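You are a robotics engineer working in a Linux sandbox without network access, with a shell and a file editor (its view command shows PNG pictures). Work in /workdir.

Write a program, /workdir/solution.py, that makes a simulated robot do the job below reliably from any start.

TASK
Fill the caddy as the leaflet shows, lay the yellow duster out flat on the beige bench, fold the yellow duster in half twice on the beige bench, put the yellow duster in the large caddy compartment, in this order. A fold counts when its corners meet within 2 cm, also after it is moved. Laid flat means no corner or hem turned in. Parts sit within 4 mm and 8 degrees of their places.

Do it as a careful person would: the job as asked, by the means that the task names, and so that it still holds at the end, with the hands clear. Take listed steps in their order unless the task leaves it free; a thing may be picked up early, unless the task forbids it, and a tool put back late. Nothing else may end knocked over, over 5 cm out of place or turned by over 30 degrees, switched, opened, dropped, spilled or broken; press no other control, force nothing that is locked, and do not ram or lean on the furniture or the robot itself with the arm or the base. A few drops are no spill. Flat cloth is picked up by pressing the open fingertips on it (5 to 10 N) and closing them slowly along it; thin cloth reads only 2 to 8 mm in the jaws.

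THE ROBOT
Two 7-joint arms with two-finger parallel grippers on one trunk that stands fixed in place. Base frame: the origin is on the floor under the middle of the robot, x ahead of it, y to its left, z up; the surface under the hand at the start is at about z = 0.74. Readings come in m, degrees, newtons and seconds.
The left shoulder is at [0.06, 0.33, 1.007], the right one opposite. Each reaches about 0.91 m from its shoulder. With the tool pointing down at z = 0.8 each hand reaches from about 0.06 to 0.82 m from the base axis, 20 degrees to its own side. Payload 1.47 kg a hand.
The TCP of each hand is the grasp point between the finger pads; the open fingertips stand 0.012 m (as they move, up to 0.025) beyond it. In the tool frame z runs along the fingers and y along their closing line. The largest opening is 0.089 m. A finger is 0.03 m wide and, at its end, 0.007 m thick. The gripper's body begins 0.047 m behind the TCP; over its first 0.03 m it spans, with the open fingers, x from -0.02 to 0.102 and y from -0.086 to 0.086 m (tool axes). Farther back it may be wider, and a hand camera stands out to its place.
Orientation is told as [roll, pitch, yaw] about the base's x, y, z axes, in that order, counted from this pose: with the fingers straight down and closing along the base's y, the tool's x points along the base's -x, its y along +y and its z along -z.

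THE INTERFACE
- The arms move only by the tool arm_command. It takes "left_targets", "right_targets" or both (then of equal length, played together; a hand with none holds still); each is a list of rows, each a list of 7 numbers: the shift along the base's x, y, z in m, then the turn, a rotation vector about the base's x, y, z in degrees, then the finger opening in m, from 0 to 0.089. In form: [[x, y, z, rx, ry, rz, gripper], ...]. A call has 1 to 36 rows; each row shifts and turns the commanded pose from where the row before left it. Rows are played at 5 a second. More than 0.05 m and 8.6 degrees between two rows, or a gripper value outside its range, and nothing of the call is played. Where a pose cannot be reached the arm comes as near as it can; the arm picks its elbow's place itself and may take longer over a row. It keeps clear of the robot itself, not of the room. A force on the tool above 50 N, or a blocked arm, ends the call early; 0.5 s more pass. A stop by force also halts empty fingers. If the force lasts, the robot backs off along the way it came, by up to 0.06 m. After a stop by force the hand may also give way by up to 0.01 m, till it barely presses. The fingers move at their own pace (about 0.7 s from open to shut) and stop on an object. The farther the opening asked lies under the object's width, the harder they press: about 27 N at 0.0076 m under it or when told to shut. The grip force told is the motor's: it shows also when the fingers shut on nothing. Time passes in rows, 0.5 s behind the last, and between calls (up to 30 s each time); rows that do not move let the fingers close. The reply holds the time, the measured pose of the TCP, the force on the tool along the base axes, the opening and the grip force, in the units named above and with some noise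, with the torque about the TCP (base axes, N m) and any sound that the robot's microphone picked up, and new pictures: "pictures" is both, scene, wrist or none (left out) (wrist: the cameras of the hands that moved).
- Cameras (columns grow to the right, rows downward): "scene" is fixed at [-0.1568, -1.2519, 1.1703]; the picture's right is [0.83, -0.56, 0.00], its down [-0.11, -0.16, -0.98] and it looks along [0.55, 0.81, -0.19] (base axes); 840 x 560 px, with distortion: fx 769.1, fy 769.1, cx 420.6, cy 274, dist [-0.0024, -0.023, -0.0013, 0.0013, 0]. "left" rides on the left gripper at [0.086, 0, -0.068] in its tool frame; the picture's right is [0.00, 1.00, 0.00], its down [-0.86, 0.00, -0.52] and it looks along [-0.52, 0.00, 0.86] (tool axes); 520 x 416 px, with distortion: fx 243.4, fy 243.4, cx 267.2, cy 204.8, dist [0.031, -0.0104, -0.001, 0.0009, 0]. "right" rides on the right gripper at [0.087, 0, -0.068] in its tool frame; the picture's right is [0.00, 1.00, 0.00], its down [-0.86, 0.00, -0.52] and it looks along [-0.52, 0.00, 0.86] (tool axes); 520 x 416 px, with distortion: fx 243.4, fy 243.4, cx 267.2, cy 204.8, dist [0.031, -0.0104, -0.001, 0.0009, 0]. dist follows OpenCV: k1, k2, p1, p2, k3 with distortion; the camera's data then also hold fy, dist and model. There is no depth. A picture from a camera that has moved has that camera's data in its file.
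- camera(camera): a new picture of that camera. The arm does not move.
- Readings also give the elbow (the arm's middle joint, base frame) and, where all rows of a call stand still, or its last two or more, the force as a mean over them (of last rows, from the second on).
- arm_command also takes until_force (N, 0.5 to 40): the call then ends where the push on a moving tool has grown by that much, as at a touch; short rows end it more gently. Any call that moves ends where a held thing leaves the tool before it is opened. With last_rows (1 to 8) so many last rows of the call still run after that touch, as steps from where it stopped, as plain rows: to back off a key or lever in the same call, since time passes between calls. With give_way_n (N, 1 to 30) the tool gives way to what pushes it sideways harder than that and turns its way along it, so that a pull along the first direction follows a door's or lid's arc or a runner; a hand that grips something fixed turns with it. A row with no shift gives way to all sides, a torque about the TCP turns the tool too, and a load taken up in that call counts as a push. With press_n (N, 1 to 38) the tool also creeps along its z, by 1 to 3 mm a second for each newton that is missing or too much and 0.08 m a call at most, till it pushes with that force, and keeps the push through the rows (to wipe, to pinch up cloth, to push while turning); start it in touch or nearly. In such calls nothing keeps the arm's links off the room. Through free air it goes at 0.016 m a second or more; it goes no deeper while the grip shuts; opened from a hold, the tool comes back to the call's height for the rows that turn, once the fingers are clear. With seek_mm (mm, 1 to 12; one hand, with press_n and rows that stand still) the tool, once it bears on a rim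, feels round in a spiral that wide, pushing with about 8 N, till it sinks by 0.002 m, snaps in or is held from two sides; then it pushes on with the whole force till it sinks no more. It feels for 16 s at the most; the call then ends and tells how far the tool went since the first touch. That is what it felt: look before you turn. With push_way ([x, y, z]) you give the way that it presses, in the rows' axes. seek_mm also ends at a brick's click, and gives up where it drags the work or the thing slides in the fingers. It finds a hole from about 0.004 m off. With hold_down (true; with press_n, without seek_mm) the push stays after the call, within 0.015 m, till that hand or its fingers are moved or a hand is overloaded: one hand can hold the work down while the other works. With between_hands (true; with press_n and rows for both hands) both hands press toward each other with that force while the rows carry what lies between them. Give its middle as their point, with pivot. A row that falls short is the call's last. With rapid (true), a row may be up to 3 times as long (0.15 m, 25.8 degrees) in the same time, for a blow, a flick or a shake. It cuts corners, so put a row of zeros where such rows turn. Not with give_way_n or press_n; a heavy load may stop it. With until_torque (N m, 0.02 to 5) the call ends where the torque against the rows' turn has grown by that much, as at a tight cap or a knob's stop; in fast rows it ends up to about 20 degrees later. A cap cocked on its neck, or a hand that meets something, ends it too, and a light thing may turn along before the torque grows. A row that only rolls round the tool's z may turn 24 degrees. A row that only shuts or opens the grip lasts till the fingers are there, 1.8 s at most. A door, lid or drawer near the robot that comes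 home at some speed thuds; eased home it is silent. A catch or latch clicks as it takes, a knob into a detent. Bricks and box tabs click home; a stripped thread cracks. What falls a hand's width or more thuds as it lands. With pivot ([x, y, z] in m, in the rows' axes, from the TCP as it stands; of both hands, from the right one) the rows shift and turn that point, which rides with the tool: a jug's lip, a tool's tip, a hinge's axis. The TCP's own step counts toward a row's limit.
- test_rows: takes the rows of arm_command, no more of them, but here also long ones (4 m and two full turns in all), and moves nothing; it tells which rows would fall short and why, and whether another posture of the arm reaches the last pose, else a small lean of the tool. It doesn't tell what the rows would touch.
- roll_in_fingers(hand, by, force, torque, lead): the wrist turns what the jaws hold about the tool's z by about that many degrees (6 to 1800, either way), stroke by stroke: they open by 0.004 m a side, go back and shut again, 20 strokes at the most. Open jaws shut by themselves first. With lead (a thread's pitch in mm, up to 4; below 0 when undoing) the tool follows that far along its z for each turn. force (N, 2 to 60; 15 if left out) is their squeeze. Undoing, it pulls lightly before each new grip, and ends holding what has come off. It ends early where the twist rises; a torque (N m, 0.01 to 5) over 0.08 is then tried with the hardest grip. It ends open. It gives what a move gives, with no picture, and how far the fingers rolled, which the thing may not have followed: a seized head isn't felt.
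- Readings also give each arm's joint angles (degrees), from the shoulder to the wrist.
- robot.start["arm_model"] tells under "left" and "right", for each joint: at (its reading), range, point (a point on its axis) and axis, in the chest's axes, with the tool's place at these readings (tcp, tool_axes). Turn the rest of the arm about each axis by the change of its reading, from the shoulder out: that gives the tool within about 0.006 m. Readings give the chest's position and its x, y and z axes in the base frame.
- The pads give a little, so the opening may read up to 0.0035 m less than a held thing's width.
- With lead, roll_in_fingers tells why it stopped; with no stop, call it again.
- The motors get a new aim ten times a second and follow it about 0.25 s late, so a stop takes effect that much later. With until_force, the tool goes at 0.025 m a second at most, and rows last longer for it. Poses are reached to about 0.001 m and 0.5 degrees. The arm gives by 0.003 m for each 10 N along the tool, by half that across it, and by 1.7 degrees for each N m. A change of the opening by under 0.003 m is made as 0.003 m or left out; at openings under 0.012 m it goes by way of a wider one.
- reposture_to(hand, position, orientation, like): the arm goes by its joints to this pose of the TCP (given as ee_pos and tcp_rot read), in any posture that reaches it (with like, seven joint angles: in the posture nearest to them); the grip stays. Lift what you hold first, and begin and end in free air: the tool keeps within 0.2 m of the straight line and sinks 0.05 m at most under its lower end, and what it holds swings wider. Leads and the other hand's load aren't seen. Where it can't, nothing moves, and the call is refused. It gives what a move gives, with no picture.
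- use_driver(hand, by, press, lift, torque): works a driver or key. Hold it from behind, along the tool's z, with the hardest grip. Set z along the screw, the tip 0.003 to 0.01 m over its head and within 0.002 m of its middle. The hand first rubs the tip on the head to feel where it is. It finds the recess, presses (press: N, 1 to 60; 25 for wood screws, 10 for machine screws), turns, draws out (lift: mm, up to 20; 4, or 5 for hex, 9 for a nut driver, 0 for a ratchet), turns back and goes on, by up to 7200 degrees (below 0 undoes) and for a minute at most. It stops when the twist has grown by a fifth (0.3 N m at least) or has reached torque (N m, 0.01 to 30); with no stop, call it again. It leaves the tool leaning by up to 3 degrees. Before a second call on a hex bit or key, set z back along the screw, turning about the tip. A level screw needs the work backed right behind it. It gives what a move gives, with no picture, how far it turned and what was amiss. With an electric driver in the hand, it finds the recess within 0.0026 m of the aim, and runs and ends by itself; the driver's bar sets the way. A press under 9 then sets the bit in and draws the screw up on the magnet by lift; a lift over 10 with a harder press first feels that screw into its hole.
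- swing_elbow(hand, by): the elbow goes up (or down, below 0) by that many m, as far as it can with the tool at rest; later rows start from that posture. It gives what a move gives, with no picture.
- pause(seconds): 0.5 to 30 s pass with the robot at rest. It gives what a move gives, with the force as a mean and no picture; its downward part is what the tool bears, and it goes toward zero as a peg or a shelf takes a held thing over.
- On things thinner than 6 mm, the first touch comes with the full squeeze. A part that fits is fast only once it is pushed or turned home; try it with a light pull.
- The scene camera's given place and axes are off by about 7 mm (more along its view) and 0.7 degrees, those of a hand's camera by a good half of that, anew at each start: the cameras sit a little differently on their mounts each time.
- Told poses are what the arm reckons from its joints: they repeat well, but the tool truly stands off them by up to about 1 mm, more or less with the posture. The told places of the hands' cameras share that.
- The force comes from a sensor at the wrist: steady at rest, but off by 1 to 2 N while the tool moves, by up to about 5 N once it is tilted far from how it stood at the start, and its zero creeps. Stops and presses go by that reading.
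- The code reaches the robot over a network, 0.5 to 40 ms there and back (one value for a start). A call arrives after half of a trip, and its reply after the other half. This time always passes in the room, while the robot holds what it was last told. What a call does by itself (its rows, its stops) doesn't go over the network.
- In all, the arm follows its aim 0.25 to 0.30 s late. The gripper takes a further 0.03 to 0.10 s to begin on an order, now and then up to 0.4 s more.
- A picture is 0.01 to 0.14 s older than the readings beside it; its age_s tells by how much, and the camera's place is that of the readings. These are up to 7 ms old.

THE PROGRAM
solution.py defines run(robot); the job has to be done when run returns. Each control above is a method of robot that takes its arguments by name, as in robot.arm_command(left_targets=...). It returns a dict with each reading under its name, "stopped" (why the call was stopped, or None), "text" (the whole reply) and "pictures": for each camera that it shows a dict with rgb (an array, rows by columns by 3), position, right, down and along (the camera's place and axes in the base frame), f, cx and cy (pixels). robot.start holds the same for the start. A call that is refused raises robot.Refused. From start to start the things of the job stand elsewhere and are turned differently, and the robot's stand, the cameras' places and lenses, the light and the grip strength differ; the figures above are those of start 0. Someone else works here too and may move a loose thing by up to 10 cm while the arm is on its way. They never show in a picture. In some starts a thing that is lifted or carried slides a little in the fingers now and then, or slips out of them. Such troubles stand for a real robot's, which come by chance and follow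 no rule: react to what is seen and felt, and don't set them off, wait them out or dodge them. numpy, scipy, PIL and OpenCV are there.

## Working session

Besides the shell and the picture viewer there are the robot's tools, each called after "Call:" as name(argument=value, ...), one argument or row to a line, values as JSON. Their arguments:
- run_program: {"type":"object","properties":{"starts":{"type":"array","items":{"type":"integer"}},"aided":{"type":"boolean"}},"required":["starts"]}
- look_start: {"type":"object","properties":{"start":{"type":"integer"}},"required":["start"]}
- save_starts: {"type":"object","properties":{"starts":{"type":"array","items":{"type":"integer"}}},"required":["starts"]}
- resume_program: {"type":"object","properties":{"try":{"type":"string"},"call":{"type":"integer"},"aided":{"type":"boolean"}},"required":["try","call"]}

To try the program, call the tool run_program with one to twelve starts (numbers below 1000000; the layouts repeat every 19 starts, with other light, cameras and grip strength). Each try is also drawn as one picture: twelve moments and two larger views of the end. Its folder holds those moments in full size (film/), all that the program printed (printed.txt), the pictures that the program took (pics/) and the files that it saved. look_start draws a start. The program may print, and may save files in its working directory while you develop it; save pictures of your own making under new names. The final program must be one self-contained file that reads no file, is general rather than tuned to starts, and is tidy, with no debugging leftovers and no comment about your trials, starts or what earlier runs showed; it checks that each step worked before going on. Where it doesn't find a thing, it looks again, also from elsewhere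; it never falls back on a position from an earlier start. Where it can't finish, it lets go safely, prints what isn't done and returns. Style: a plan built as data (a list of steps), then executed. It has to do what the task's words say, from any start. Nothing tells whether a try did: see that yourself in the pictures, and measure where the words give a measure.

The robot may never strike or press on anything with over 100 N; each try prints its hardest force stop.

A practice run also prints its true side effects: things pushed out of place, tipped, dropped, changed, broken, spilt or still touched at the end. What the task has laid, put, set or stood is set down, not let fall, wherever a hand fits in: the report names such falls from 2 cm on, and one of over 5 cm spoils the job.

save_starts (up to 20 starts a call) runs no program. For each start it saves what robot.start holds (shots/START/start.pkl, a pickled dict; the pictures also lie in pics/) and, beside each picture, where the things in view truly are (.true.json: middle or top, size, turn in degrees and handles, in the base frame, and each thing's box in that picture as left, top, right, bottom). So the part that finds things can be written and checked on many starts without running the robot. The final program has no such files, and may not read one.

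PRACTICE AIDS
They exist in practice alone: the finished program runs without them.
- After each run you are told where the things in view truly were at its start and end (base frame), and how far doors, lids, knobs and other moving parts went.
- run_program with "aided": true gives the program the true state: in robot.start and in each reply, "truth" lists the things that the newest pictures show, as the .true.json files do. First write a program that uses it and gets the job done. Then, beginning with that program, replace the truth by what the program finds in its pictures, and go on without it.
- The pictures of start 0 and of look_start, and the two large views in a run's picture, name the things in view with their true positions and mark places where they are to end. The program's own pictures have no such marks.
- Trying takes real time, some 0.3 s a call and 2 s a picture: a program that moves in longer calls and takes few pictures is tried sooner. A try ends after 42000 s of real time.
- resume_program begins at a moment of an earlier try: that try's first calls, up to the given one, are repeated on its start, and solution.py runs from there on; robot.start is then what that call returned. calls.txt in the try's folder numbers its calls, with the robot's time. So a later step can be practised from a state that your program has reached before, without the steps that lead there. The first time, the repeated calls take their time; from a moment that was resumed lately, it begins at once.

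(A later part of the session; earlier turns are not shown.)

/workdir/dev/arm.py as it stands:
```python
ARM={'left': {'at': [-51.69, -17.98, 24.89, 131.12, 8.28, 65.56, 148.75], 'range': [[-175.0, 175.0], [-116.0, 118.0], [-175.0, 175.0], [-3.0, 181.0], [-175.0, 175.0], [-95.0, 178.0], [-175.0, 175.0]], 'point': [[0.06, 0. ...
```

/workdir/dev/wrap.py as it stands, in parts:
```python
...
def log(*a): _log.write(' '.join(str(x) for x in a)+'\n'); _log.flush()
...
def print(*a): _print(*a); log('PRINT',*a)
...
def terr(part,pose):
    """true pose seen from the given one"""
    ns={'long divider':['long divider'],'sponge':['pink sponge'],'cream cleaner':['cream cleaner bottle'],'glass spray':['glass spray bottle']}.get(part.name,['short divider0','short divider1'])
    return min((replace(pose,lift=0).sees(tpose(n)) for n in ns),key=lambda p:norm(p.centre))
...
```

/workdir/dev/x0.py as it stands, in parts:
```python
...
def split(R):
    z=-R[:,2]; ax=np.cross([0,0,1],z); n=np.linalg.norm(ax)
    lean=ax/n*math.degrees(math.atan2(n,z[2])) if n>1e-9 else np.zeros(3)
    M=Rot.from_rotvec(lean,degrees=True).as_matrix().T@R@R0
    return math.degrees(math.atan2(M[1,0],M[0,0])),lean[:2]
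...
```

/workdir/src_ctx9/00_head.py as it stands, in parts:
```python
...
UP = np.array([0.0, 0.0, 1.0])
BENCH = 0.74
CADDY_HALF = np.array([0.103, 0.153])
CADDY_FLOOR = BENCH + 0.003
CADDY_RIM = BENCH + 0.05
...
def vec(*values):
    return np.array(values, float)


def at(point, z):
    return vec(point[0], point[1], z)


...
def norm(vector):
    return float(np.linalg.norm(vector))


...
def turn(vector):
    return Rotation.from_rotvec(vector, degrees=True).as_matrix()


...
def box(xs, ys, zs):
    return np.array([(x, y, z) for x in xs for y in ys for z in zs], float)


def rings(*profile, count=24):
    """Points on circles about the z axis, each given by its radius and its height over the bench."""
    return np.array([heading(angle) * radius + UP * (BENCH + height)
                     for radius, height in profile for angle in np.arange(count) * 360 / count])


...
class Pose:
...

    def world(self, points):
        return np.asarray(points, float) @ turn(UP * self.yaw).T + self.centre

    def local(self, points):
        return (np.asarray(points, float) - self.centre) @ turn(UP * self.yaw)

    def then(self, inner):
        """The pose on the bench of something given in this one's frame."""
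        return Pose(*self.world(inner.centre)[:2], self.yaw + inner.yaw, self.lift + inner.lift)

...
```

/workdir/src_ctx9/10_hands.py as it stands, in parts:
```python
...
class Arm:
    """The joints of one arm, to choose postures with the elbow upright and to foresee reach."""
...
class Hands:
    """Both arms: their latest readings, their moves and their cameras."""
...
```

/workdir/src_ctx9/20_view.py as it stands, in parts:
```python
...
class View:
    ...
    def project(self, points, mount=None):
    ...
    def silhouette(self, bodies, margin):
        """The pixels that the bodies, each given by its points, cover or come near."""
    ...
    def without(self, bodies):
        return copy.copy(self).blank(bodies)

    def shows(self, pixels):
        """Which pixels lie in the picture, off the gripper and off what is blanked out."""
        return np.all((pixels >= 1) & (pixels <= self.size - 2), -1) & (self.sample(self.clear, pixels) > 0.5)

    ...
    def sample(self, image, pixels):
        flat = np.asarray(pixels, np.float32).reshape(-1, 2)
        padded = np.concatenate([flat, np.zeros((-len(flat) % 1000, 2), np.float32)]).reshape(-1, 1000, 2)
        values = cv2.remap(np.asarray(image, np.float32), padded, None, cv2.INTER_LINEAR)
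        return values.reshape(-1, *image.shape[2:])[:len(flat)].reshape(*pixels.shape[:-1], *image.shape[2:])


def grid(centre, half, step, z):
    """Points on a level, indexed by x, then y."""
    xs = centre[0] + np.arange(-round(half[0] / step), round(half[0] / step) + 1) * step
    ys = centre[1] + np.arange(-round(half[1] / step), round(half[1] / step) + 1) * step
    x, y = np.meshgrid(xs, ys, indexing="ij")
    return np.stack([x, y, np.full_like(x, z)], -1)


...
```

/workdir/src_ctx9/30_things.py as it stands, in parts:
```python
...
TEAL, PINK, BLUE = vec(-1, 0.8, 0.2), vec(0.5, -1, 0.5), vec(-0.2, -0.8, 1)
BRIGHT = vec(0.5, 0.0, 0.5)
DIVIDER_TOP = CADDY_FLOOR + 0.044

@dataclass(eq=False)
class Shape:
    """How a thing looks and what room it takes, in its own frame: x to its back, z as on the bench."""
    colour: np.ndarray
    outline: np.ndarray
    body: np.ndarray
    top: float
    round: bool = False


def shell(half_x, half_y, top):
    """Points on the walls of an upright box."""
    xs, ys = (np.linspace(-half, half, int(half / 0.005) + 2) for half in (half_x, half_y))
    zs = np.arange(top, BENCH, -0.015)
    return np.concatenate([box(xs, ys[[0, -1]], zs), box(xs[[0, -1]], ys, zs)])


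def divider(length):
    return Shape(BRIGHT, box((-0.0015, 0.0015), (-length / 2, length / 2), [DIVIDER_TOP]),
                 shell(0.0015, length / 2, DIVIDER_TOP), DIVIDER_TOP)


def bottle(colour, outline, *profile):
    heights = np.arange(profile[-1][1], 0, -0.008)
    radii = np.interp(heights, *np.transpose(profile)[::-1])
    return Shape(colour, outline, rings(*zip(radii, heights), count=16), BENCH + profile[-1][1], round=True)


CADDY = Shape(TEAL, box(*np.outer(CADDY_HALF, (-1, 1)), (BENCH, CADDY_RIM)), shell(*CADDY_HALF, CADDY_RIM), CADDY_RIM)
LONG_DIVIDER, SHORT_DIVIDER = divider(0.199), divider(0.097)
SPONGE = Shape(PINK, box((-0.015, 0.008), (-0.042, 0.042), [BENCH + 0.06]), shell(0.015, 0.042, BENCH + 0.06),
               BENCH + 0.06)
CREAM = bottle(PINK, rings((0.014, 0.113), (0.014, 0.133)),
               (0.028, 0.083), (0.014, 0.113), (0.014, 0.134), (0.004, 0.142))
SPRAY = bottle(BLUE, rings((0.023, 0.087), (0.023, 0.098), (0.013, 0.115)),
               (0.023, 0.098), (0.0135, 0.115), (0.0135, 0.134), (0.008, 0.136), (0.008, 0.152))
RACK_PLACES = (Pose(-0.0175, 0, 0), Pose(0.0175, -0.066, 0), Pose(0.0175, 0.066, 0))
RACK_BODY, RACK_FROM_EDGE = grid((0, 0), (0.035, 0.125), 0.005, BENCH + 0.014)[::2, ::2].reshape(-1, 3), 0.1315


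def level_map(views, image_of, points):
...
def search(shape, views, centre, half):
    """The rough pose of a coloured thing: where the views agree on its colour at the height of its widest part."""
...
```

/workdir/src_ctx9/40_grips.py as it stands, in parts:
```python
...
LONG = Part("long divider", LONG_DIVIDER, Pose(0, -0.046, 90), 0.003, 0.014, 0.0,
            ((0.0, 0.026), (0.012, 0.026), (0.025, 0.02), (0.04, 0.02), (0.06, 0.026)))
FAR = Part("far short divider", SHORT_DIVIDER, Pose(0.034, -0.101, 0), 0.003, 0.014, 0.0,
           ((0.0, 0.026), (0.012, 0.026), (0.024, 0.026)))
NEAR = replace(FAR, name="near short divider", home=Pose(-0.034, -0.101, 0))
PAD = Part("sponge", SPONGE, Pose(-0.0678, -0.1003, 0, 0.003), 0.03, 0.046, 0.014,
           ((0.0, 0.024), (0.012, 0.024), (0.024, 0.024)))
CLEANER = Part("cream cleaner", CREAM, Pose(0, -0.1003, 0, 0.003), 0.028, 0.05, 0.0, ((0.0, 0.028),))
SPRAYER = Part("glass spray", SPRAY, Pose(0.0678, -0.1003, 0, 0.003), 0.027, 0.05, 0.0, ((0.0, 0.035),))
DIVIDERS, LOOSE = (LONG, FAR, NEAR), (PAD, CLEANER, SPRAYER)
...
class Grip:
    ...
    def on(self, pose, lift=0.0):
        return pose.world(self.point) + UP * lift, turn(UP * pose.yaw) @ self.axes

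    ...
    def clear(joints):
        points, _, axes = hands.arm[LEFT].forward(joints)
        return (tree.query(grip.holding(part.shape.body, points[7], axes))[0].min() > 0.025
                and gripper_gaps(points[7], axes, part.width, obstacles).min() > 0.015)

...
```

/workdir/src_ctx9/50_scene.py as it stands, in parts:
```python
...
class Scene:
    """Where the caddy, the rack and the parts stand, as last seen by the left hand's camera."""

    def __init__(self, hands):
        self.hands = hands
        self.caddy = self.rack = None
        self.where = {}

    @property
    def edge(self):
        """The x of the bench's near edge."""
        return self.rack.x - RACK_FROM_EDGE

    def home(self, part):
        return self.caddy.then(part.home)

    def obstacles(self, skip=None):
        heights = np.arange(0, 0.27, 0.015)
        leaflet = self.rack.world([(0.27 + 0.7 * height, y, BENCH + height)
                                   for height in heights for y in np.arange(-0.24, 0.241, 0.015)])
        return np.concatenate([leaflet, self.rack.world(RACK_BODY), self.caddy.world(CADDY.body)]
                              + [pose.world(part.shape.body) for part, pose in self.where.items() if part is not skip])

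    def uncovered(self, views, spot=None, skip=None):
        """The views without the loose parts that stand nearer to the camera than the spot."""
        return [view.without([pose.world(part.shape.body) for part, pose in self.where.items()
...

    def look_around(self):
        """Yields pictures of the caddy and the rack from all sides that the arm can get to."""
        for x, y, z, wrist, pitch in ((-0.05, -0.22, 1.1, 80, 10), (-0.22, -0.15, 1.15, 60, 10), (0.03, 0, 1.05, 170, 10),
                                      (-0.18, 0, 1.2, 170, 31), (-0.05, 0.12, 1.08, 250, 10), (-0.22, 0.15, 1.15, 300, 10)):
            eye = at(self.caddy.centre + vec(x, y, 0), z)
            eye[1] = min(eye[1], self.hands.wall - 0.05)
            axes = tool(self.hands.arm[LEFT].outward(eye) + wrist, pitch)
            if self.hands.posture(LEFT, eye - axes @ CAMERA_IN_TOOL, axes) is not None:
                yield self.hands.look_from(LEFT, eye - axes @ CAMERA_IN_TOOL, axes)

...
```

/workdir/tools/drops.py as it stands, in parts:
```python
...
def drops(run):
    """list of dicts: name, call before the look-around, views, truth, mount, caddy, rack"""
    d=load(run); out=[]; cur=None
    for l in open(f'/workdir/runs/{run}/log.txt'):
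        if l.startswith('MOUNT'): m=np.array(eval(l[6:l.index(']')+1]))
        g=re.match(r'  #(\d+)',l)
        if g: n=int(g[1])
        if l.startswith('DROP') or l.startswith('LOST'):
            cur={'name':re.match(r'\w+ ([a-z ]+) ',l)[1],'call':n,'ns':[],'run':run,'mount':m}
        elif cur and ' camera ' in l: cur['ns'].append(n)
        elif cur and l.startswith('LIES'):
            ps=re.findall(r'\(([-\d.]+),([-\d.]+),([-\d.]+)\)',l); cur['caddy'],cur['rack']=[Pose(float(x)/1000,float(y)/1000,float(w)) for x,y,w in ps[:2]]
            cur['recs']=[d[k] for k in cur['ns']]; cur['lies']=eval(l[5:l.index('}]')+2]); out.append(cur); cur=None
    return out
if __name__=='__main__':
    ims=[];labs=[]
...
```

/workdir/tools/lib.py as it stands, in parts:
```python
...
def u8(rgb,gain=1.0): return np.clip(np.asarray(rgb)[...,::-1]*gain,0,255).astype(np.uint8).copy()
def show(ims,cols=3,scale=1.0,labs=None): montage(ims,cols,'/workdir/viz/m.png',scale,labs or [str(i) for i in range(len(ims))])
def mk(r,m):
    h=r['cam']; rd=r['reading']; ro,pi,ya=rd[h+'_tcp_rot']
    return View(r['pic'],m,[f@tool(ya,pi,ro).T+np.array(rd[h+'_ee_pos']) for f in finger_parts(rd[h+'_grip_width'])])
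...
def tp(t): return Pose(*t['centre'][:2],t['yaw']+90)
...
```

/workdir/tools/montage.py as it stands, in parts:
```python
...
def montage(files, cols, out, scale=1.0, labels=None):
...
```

View /workdir/viz/m.png

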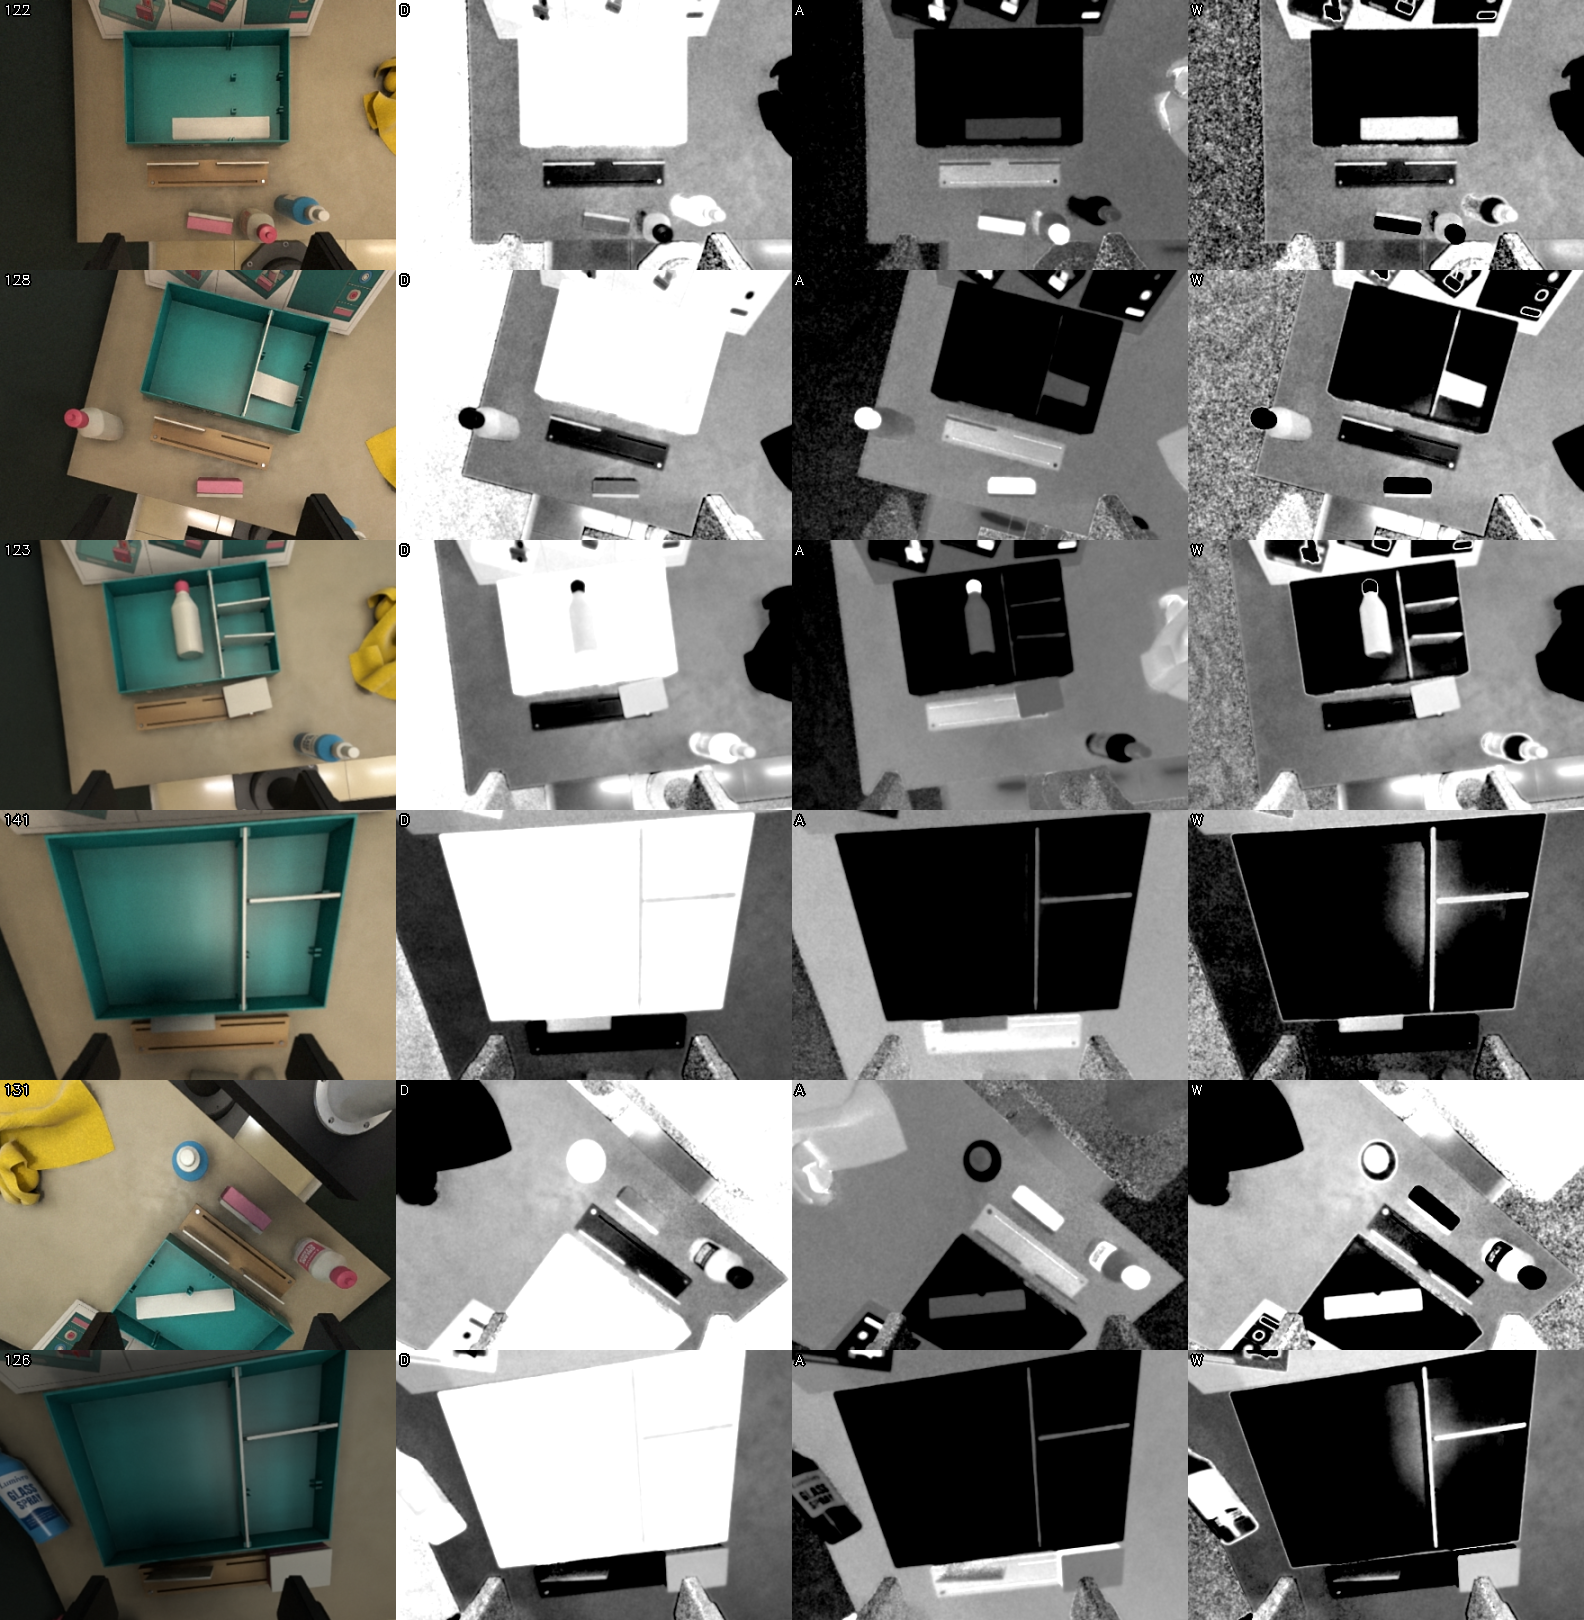

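```bash
cd /workdir && cat > /tmp/t.py <<'E'
__name__='x'
exec(open('/workdir/tools/drops.py').read())
for run,k in (('064_start126',3),('064_start129',2),('064_start126',2)):
    c=drops(run)[k]; print(c['caddy'],c['rack'],c['lies'])
r=c['recs'][3]
for t in r['truth']: print(t)
E
python /tmp/t.py; grep -E "LIES|MOUNT" runs/058_start29/log.txt | cut -c1-400; ls runs/058_start29; cat src/70_sheet.py | head -60
```

```text
Pose(x=0.67, y=0.3605, yaw=0.45, lift=0.0) Pose(x=0.511, y=0.36, yaw=0.0, lift=0.0) [{'centre': [0.685, 0.604, 0.763], 'yaw': -72.0, 'tilt': 90, 'foot_top_z': [0.73, 0.796]}]
Pose(x=0.6199, y=0.4103, yaw=0.16, lift=0.0) Pose(x=0.4614, y=0.4103, yaw=0.0, lift=0.0) [{'centre': [0.39, 0.651, 0.763], 'yaw': 69.0, 'tilt': 90, 'foot_top_z': [0.739, 0.787]}]
Pose(x=0.67, y=0.3605, yaw=0.45, lift=0.0) Pose(x=0.511, y=0.36, yaw=0.0, lift=0.0) [{'centre': [0.43, 0.58, 0.763], 'yaw': -30.0, 'tilt': 90, 'foot_top_z': [0.739, 0.787]}]
{'name': 'caddy', 'centre': [0.671, 0.36, 0.765], 'size': [0.306, 0.206, 0.05], 'yaw': -90.0, 'tilt': 0, 'foot_top_z': [0.74, 0.79]}
{'name': 'long divider', 'centre': [0.671, 0.314, 0.766], 'size': [0.199, 0.003, 0.044], 'yaw': -180.0, 'tilt': 0, 'foot_top_z': [0.744, 0.788]}
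{'name': 'short divider', 'centre': [0.533, 0.414, 0.771], 'size': [0.097, 0.003, 0.044], 'yaw': -89.0, 'tilt': 12, 'foot_top_z': [0.743, 0.799]}
{'name': 'short divider', 'centre': [0.705, 0.259, 0.766], 'size': [0.097, 0.003, 0.044], 'yaw': -90.0, 'tilt': 0, 'foot_top_z': [0.744, 0.788]}
{'name': 'glass spray bottle', 'centre': [0.592, 0.572, 0.816], 'size': [0.046, 0.046, 0.152], 'yaw': -27.0, 'tilt': 0, 'foot_top_z': [0.74, 0.892]}
{'name': 'cream cleaner bottle', 'centre': [0.43, 0.58, 0.763], 'size': [0.05, 0.046, 0.142], 'yaw': -30.0, 'tilt': 90, 'foot_top_z': [0.739, 0.787]}
{'name': 'pink sponge', 'centre': [0.522, 0.241, 0.769], 'size': [0.084, 0.03, 0.06], 'yaw': -89.0, 'tilt': 90, 'foot_top_z': [0.754, 0.784]}
{'name': 'yellow duster', 'centre': [0.63, -0.08, 0.755], 'corners': [[0.509, -0.023, 0.749], [0.522, -0.176, 0.741], [0.755, -0.111, 0.741], [0.741, -0.023, 0.75]], 'top_z': 0.788, 'own_corners': [[0.724, -0.024, 0.741], [0.755, -0.111, 0.741], [0.509, -0.161, 0.741], [0.584, 0.029, 0.741]], 'lies_open': 0.39}
{'name': 'beige bench', 'top': [0.68, -0.33, 0.74], 'size': [1.91, 0.6], 'yaw': -90.0}
{'name': 'large caddy compartment', 'top': [0.67, 0.414, 0.743], 'size': [0.19, 0.196], 'yaw': -90.0}
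calls.txt
film
film.png
log.txt
pics
printed.txt
solution.py
v_0006.pkl
v_0009.pkl
v_0012.pkl
v_0015.pkl
v_0018.pkl
v_0021.pkl
v_0024.pkl
v_0027.pkl
v_0030.pkl
v_0040.pkl
v_0049.pkl
v_0052.pkl
v_0055.pkl
v_0058.pkl
v_0068.pkl
v_0079.pkl
v_0083.pkl
v_0086.pkl
v_0089.pkl
v_0099.pkl
v_0110.pkl
v_0113.pkl
v_0116.pkl
v_0119.pkl
v_0129.pkl
v_0136.pkl
v_0139.pkl
v_0142.pkl
v_0145.pkl
v_0148.pkl
v_0153.pkl
v_0158.pkl
v_0161.pkl
v_0171.pkl
v_0174.pkl
v_0177.pkl
v_0180.pkl
v_0183.pkl
v_0186.pkl


# ---------------------------------------------------------------- seeing the duster

SIDE = 0.3
STRIDE = 0.002


def yellowness(view, bare):
    """For each pixel, from 0 on the bench to 1 on the duster; `bare` are points that mostly lie on bare bench."""
    warm, blue = view.smooth[..., :2].mean(2), view.smooth[..., 2]
    pixels = view.project(bare)
    tints = view.sample(blue / (warm + 1), pixels)[view.shows(pixels) & (view.sample(warm, pixels) > 50)]
    tints = tints[(tints > 0.55) & (tints < 1.0)]
    expected = warm * (np.median(tints) if len(tints) else 0.75)
    return np.clip((expected - blue) / (expected + 10) / 0.6, 0, 1)


def line_through(points):
    """The middle of the points, their line's direction from first to last, and how far they stray from it."""
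    middle = points.mean(0)
    _, spreads, axes = np.linalg.svd(points - middle, full_matrices=False)
    return middle, axes[0] * np.sign(axes[0] @ (points[-1] - points[0])), spreads[1] / math.sqrt(len(points))


def crossing(first, second):
    (start, along, _), (other, other_along, _) = first, second
    return start + along * (left_of(other_along) @ (other - start)) / (left_of(other_along) @ along)


@dataclass
class Pinch:
    """Where a hand's fingertips are, and the tool's yaw: the pleat between them runs along it."""
    point: np.ndarray
    yaw: float

    def moved(self, offset):
        return Pinch(self.point + offset, self.yaw)


class Sheet:
    """The duster's outline, anticlockwise, with how far from flat on the bench each point of it is."""

    def __init__(self, views, centre, z=BENCH + 0.001):
        self.views, self.points = views, grid(centre, (0.32, 0.36), 0.001, z)
        shares = [self.yellow_in(view) for view in views]
        least, most = (np.nan_to_num(pick.reduce(shares)) for pick in (np.fmin, np.fmax))
        labels, _ = ndimage.label(ndimage.binary_opening(least > 0.5, iterations=2))
        sizes = np.bincount(labels.ravel(), minlength=2)[1:]
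        self.area = sizes.max() * 1e-6
        if self.area < 0.004:
            return
        self.inside = ndimage.binary_fill_holes(ndimage.binary_dilation(labels == 1 + sizes.argmax(), iterations=4)
                                                & (least > 0.5))
        self.area, self.centre = self.inside.sum() * 1e-6, self.points[self.inside].mean(0)
        self.trace()
        around = self.outline + 0.004 * self.outward
        self.whole = (np.any([view.shows(view.project(around)) for view in views], 0).all()
                      and np.isfinite(self.beside(least, [0.004])).all())
        self.raised = np.clip(self.beside(most - least, np.arange(-0.002, 0.02, 0.001)), 0, 1).sum(1) * 0.001
```

```bash
cd /workdir && python - <<'E'
import re
p='src/00_head.py'; s=open(p).read()
s=s.replace('''    def world(self, points):
        return np.asarray(points, float) @ turn(UP * self.yaw).T + self.centre

    def local(self, points):
        return (np.asarray(points, float) - self.centre) @ turn(UP * self.yaw)
''','''    @property
    def axes(self):
        return turn(UP * self.yaw)

    def world(self, points):
        return np.asarray(points, float) @ self.axes.T + self.centre

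    def local(self, points):
        return (np.asarray(points, float) - self.centre) @ self.axes
''')
s=s.rstrip('\n')+'''


@dataclass
class Lie:
    """Any place and turn of a thing: where its own point `own` is, and its axes."""
    middle: np.ndarray
    axes: np.ndarray
    own: np.ndarray

    @property
    def centre(self):
        return at(self.middle, 0.0)

    def world(self, points):
        return (points - self.own) @ self.axes.T + self.middle

'''
open(p,'w').write(s)

p='src/30_things.py'; s=open(p).read()
a=s.index('@dataclass(eq=False)\nclass Shape'); b=s.index('RACK_PLACES =')
s=s[:a]+'''@dataclass(eq=False)
class Shape:
    """How a thing looks and what room it takes, in its own frame: x to its back, z as on the bench."""
    colour: np.ndarray
    outline: np.ndarray
    loops: np.ndarray
    white: Callable = None
    round: bool = False

    def __post_init__(self):
        self.body = self.loops.reshape(-1, 3)
        self.foot, self.top = self.body[:, 2].min(), self.body[:, 2].max()
        self.middle = UP * (self.foot + self.top) / 2

    def skin(self):
        """The middles of small patches all over the surface, and their outward normals as long as their areas."""
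        foot, top = ([loop * (scale, scale, 1) for scale in (0.0, 0.4, 0.7)] for loop in self.loops[[0, -1]])
        loops = np.array([*foot, *self.loops, *top[::-1]])
        ahead = np.roll(loops, -1, 1)
        middles = (loops[:-1] + loops[1:] + ahead[:-1] + ahead[1:]) / 4
        return middles.reshape(-1, 3), np.cross(ahead[:-1] - loops[1:], ahead[1:] - loops[:-1]).reshape(-1, 3) / 2


def walls(half_x, half_y, foot, top, step=0.008):
    """Loops of points round an upright box, from its foot to its top."""
    corners = np.array([(1, 1), (-1, 1), (-1, -1), (1, -1), (1, 1)]) * (half_x, half_y)
    loop = np.concatenate([np.linspace(start, end, math.ceil(norm(end - start) / step), endpoint=False)
                           for start, end in zip(corners, corners[1:])])
    return np.array([[at(point, z) for point in loop] for z in np.linspace(foot, top, int((top - foot) / step) + 2)])


def divider(length):
    return Shape(BRIGHT, box((-0.0015, 0.0015), (-length / 2, length / 2), [DIVIDER_TOP]),
                 walls(0.0015, length / 2, CADDY_FLOOR, DIVIDER_TOP), lambda x, z: z > 0)


def bottle(colour, outline, white, *profile):
    heights = np.linspace(0, profile[-1][1], 20)
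    radii = np.interp(heights, *np.transpose(profile)[::-1])
    return Shape(colour, outline, rings(*zip(radii, heights), count=16).reshape(20, 16, 3), white, round=True)


CADDY = Shape(TEAL, box(*np.outer(CADDY_HALF, (-1, 1)), (BENCH, CADDY_RIM)),
              walls(*CADDY_HALF, BENCH, CADDY_RIM, 0.012))
LONG_DIVIDER, SHORT_DIVIDER = divider(0.199), divider(0.097)
SPONGE = Shape(PINK, box((-0.015, 0.008), (-0.042, 0.042), [BENCH + 0.06]), walls(0.015, 0.042, BENCH, BENCH + 0.06),
               lambda x, z: x > 0.008)
CREAM = bottle(PINK, rings((0.014, 0.113), (0.014, 0.133)), lambda x, z: z < BENCH + 0.113,
               (0.025, 0.083), (0.014, 0.113), (0.014, 0.134), (0.004, 0.142))
SPRAY = bottle(BLUE, rings((0.023, 0.087), (0.023, 0.098), (0.013, 0.115)), lambda x, z: z > BENCH + 0.115,
               (0.023, 0.098), (0.0135, 0.115), (0.0135, 0.134), (0.008, 0.136), (0.008, 0.152))
'''+s[b:]
open(p,'w').write(s)
p='src/40_grips.py'; s=open(p).read()
s=s.replace("turn(UP * pose.yaw) @ self.axes","pose.axes @ self.axes")
open(p,'w').write(s)
E
cat > src/35_fallen.py <<'E'


# ---------------------------------------------------------------- finding a fallen part

def ramp(values, low, high):
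    return np.clip((values - low) / (high - low), 0, 1)


def colour_evidence(view, shape, bench):
    """For each pixel, from -1 to 1, how well it suits a white and a coloured patch of the shape; 0 if unknown."""
    pixels = view.project(bench)
    logs = np.log(view.smooth + 4)
    samples = view.sample(logs, pixels)[view.shows(pixels)]
    samples = samples[abs(samples[:, 0] - samples[:, 1] - 0.1) < 0.2]
    if len(samples) < 10:
        return np.zeros((*view.light.shape, 2), np.float32)
    red, green, blue = np.moveaxis(logs - np.median(samples, 0), 2, 0)
    own = view.share(shape.colour) * (shape.colour is not BRIGHT)
    white = ramp(blue - red, 0.02, 0.1) * ramp(red - green, -0.3, -0.15) * ramp(green - red, -0.12, -0.04)
    white = np.minimum(white * ramp(green, -1.2, -0.8), 1 - own)
    suits = np.dstack([2 * white + 1.6 * own - 1, 2 * own + 1.4 * white - 1])
    return np.float32(suits * view.clear[..., None])


class Locator:
    """Finds how a part lies by laying its surface over its colours in several views."""

    def __init__(self, shape, views, caddy, bench):
        self.shape, self.views, self.caddy = shape, views, caddy
        self.images = [colour_evidence(view, shape, bench) for view in views]
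        self.points, self.normals = shape.skin()
        self.white = shape.white(self.points[:, 0], self.points[:, 2])
        self.random = np.random.default_rng(0)

    def behind_caddy(self, points, eye):
        local, eye = self.caddy.local(points), self.caddy.local(eye)
        at_rim = local + (eye - local) * np.maximum((CADDY_RIM - local[..., 2:]) / (eye[2] - local[..., 2:]), 0)
        return np.all(abs(local[..., :2]) < CADDY_HALF, -1) != np.all(abs(at_rim[..., :2]) < CADDY_HALF, -1)

    def scores(self, middles, turns, images, every=1):
        """For each lie, the area seen in the right colours less that in wrong ones, and the whole area seen."""
        points = (self.points[::every] - self.shape.middle) @ turns.transpose(0, 2, 1) + middles[:, None]
        normals, net, whole = self.normals[::every] @ turns.transpose(0, 2, 1), 0.0, 1e-9
        for view, image in zip(self.views, images):
            sight = view.eye - middles
            areas = np.maximum(normals @ sight[..., None], 0)[..., 0] / np.linalg.norm(sight, axis=1)[:, None]
            suits = view.sample(image, view.project(points))
            suits = np.where(self.white[::every], suits[..., 0], suits[..., 1]) * areas
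            suits[self.behind_caddy(points, view.eye)] = 0
            net, whole = net + suits.sum(1), whole + abs(suits).sum(1)
        sunk = np.maximum(BENCH - 0.002 - points[..., 2].min(1), 0)
        return net - whole * sunk / 0.05, whole

    def seeds(self, region):
        """Places in the region, the more of them where all views show the part's colours."""
        points = np.array([region + UP * height for height in np.arange(0.005, 0.1, 0.01)])
        suits = np.array([view.sample(image.max(2), view.project(points)) * ~self.behind_caddy(points, view.eye)
                          for view, image in zip(self.views, self.images)])
        agreed = np.maximum(np.minimum(suits, 2 * suits).sum(0) - 1, 0)
        chance = ndimage.gaussian_filter(agreed, (0.5, 1.5, 1.5)).ravel() ** 3 + 1e-12
        return points.reshape(-1, 3)[self.random.choice(len(chance), 2000, p=chance / chance.sum())]

    def improve(self, middles, turns, stages):
        """Keeps the best lies and tries small changes of each, stage by stage (how many kept, size of change)."""
        for kept, size in stages:
            images = [cv2.GaussianBlur(image, (0, 0), max(400 * size, 0.8)) for image in self.images]
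            every = 5 if size > 0.004 else 1
            best = np.argsort(-self.scores(middles, turns, images, every)[0])[:kept]
            middles, turns, tries = middles[best], turns[best], np.arange(kept) * 24
            for _ in range(8):
                steps = self.random.normal(size=(kept * 24, 6)) * self.random.random((kept * 24, 6)) ** 2 * size * 2
                spins = turn(steps[:, 3:] * 1200)
                steps[tries], spins[tries], spins[tries + 1] = 0, np.eye(3), np.diag([1.0, -1, -1])
                middles, turns = np.repeat(middles, 24, 0) + steps[:, :3], np.repeat(turns, 24, 0) @ spins
                best = tries + self.scores(middles, turns, images, every)[0].reshape(kept, 24).argmax(1)
                middles, turns = middles[best], turns[best]
        net, whole = self.scores(middles, turns, images)
        best = net.argmax()
        return Lie(middles[best], turns[best], self.shape.middle), net[best] / whole[best], net[best]

    def find(self, region):
        """The best lie, the share of the seen surface that bears it out, and that surface's area."""
        middles = self.seeds(region)
        turns = Rotation.from_quat(self.random.normal(size=(len(middles), 4))).as_matrix()
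        return self.improve(middles, turns, ((32, 0.012), (12, 0.006), (4, 0.003), (2, 0.0015), (2, 0.0008)))

    def refine(self, lie):
        middles, turns = np.array([lie.middle] * 3), np.array([lie.axes] * 3)
        return self.improve(middles, turns, ((3, 0.003), (3, 0.0015), (2, 0.0008)))
E
cat > tools/loc.py <<'E'
"""loc.py regex_of_runs regex_of_parts : the locator on the drop data"""
import time
_main=__name__=='__main__'; __name__='x'
exec(open('/workdir/tools/drops.py').read())
PARTS={p.name:p for p in DIVIDERS+LOOSE}
TN={'long divider':LONG,'pink sponge':PAD,'cream cleaner bottle':CLEANER,'glass spray bottle':SPRAYER}
class FakeHands:
    def __init__(s,rack):
        exec(open('/workdir/dev/arm.py').read(),globals())
        s.arm={h:Arm(h,ARM[h],vec(0,0,1.0072)) for h in HANDS}; s.wall=rack.y+0.28
    wall_gap=Hands.wall_gap; posture=Hands.posture; route=Hands.route
def truths(c):
    T={}
    for r in c['recs']:
        k=0
        for t in r['truth']:
            n=t['name']
            if n=='short divider': n+=str(k); k+=1
            T[n]=t
    return T
def scene_of(c):
    """scene with the other parts as the program would know them, and the true entry of the dropped one"""
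    S=Scene(FakeHands(c['rack'])); S.caddy,S.rack=c['caddy'],c['rack']; part=PARTS[c['name']]; T=truths(c); mine=None
    sh=[T[n] for n in ('short divider0','short divider1') if n in T]
    if part.shape is SHORT_DIVIDER:
        home=lambda t:min(norm((t['centre']-p.centre)[:2]) for p in ([S.home(FAR)] if part is NEAR else [S.rack.then(q) for q in RACK_PLACES[1:]]))+t['tilt']/1000
        sh.sort(key=home); mine=sh[-1]; S.where[FAR if part is NEAR else NEAR]=tp(sh[0])
    else:
        for p,t in zip((FAR,NEAR),sh):
            if t['tilt']<5: S.where[p]=tp(t)
    others=[]
    for n,p in TN.items():
        if n not in T: continue
        t=T[n]
        if p is part: mine=t
        elif t['tilt']<5 and t['centre'][2]>0.7: S.where[p]=replace(tp(t),lift=t['foot_top_z'][0]-p.shape.foot)
        else: others.append(p)
    return S,part,mine,others
def draw(view,pts,col=(0,0,255)):
    im=u8(view.rgb); 
    for x,y in view.project(pts):
        if 0<=x<520 and 0<=y<416: im[int(round(y))%416,int(round(x))%520]=col
    return im
if _main:
    ims=[];labs=[]
    for run in sorted(os.listdir('/workdir/runs')):
        if re.search(sys.argv[1],run) and run[:3] in('064','065'):
            for c in drops(run):
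                if not re.search(sys.argv[2],c['name']): continue
                S,part,t,others=scene_of(c); views=[mk(r,c['mount']) for r in c['recs']]; t0=time.time()
                lie,share,area=S.locate(part,views)
                e=(lie.middle-t['centre'])*1000 if t else vec(0,0,0)
                tilt=math.degrees(math.acos(np.clip(lie.axes[2,2],-1,1)))
                print(run[-3:],c['name'][:11].ljust(11),np.round(e,1),f"tilt {tilt:.0f}/{t and t['tilt']} share {share:.2f} area {area*1e4:.0f} {time.time()-t0:.0f}s",[o.name[:5] for o in others],flush=True)
                v=views[3]; im=draw(v,lie.world(part.shape.body)); x,y=np.clip(v.project(lie.middle).astype(int),80,[440,336]); ims.append(cv2.resize(im[y-80:y+80,x-80:x+80],None,fx=1.5,fy=1.5)); labs.append(run[-3:]+c['name'][:6])
    show(ims,7,1.0,labs)
E
python - <<'E'
p='/workdir/src/50_scene.py'; s=open(p).read()
s=s.replace('''    def look_around(self):''','''    def locator(self, part, views):
        """Looks for a part on the bench, off the leaflet and off the other parts."""
        corners = self.rack.world(box((-RACK_FROM_EDGE, 0.27), (-0.7, 0.265), [BENCH]))
        bench = self.rack.world(grid((0.05, -0.2), (0.17, 0.45), 0.01, BENCH).reshape(-1, 3))
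        others = [pose.world(one.shape.body) for one, pose in self.where.items() if one is not part]
        views = [view.without(others) for view in views]
        for view in views:
            view.clear &= view.silhouette([bench, corners], 0)
        return Locator(part.shape, views, self.caddy, bench)

    def locate(self, part, views):
        return self.locator(part, views).find(grid(self.rack.centre + (0.07, -0.19, 0), (0.22, 0.48), 0.006, BENCH))

    def look_around(self):''')
open(p,'w').write(s)
E
python tools/loc.py 064 'divider'
```

```text
120 far short d [ -32.  -188.9  -15.9] tilt 65/10 share 1.00 area 207 1s []
121 far short d [ 1.8  1.9 -5.1] tilt 79/90 share 0.98 area 197 1s []
122 long divide [ 0.5 -1.4 -0.5] tilt 94/90 share 0.97 area 446 2s []
123 near short  [-119.3 -125.3  -15.1] tilt 89/12 share 1.00 area 226 1s []
124 near short  [-159.3 -201.3  -12.8] tilt 50/0 share 1.00 area 190 1s []
125 long divide [-174.3  -96.3   37.2] tilt 130/14 share 0.70 area 82 2s []
126 near short  [  94.9 -309.2  -21.7] tilt 63/12 share 0.69 area 92 1s []
127 near short  [ -36.7 -160.3  -22.8] tilt 48/11 share 0.74 area 175 1s []
128 far short d [-33.6 -85.4  42.3] tilt 59/90 share 0.92 area 200 1s []
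129 long divide [-191.  -123.7   64.9] tilt 44/0 share 0.71 area 127 2s []
130 far short d [-1.1  0.2  0.9] tilt 71/118 share 0.96 area 175 1s []
131 long divide [ 1.2  0.  -3.5] tilt 65/121 share 0.97 area 425 2s []
```

View /workdir/viz/m.png

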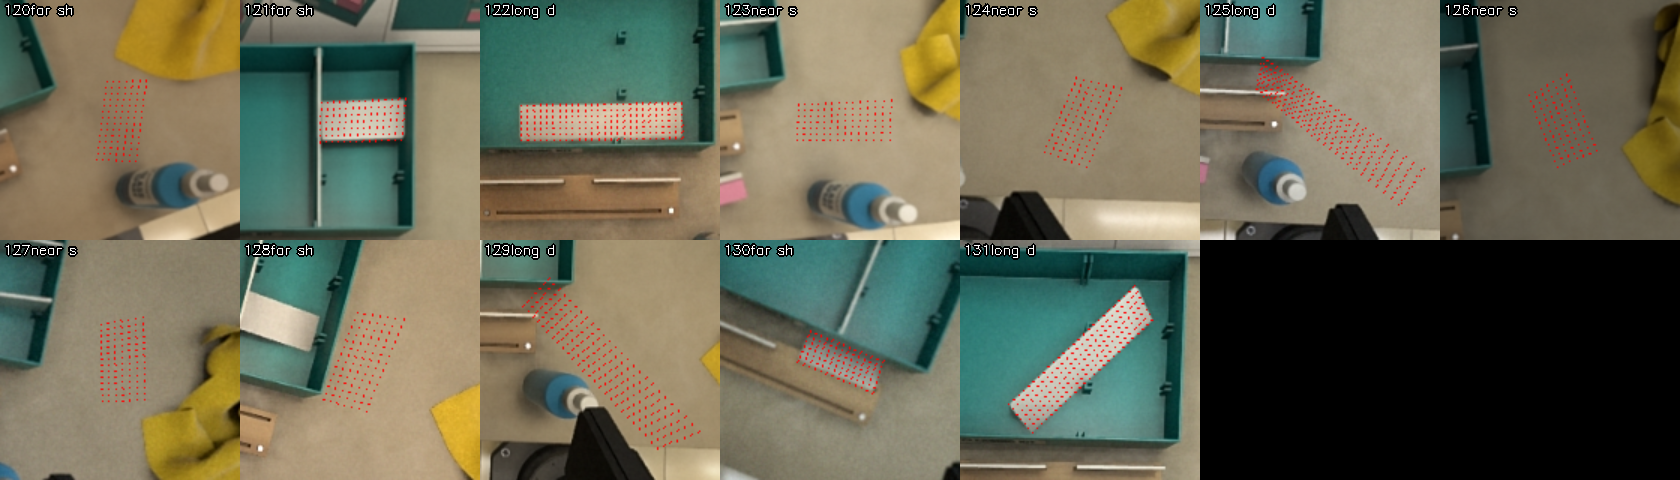

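```bash
cd /workdir && cat > /tmp/e.py <<'E'
__name__='x'
exec(open('/workdir/tools/loc.py').read())
ims=[]
for a in sys.argv[1:]:
    run,k=a.split(':'); c=drops(run)[int(k)]
    S,part,t,others=scene_of(c); views=[mk(r,c['mount']) for r in c['recs']]
    L=S.locator(part,views)
    ims+=[u8(v.rgb) for v in views]+[u8(128+120*np.dstack([i[...,1],i[...,0],i[...,0]])) for i in L.images]
montage(ims,6,'/workdir/viz/n.png',0.5,['']*len(ims))
E
python /tmp/e.py 064_start120:0 064_start124:0 064_start128:0
```

```text
(no output)
```

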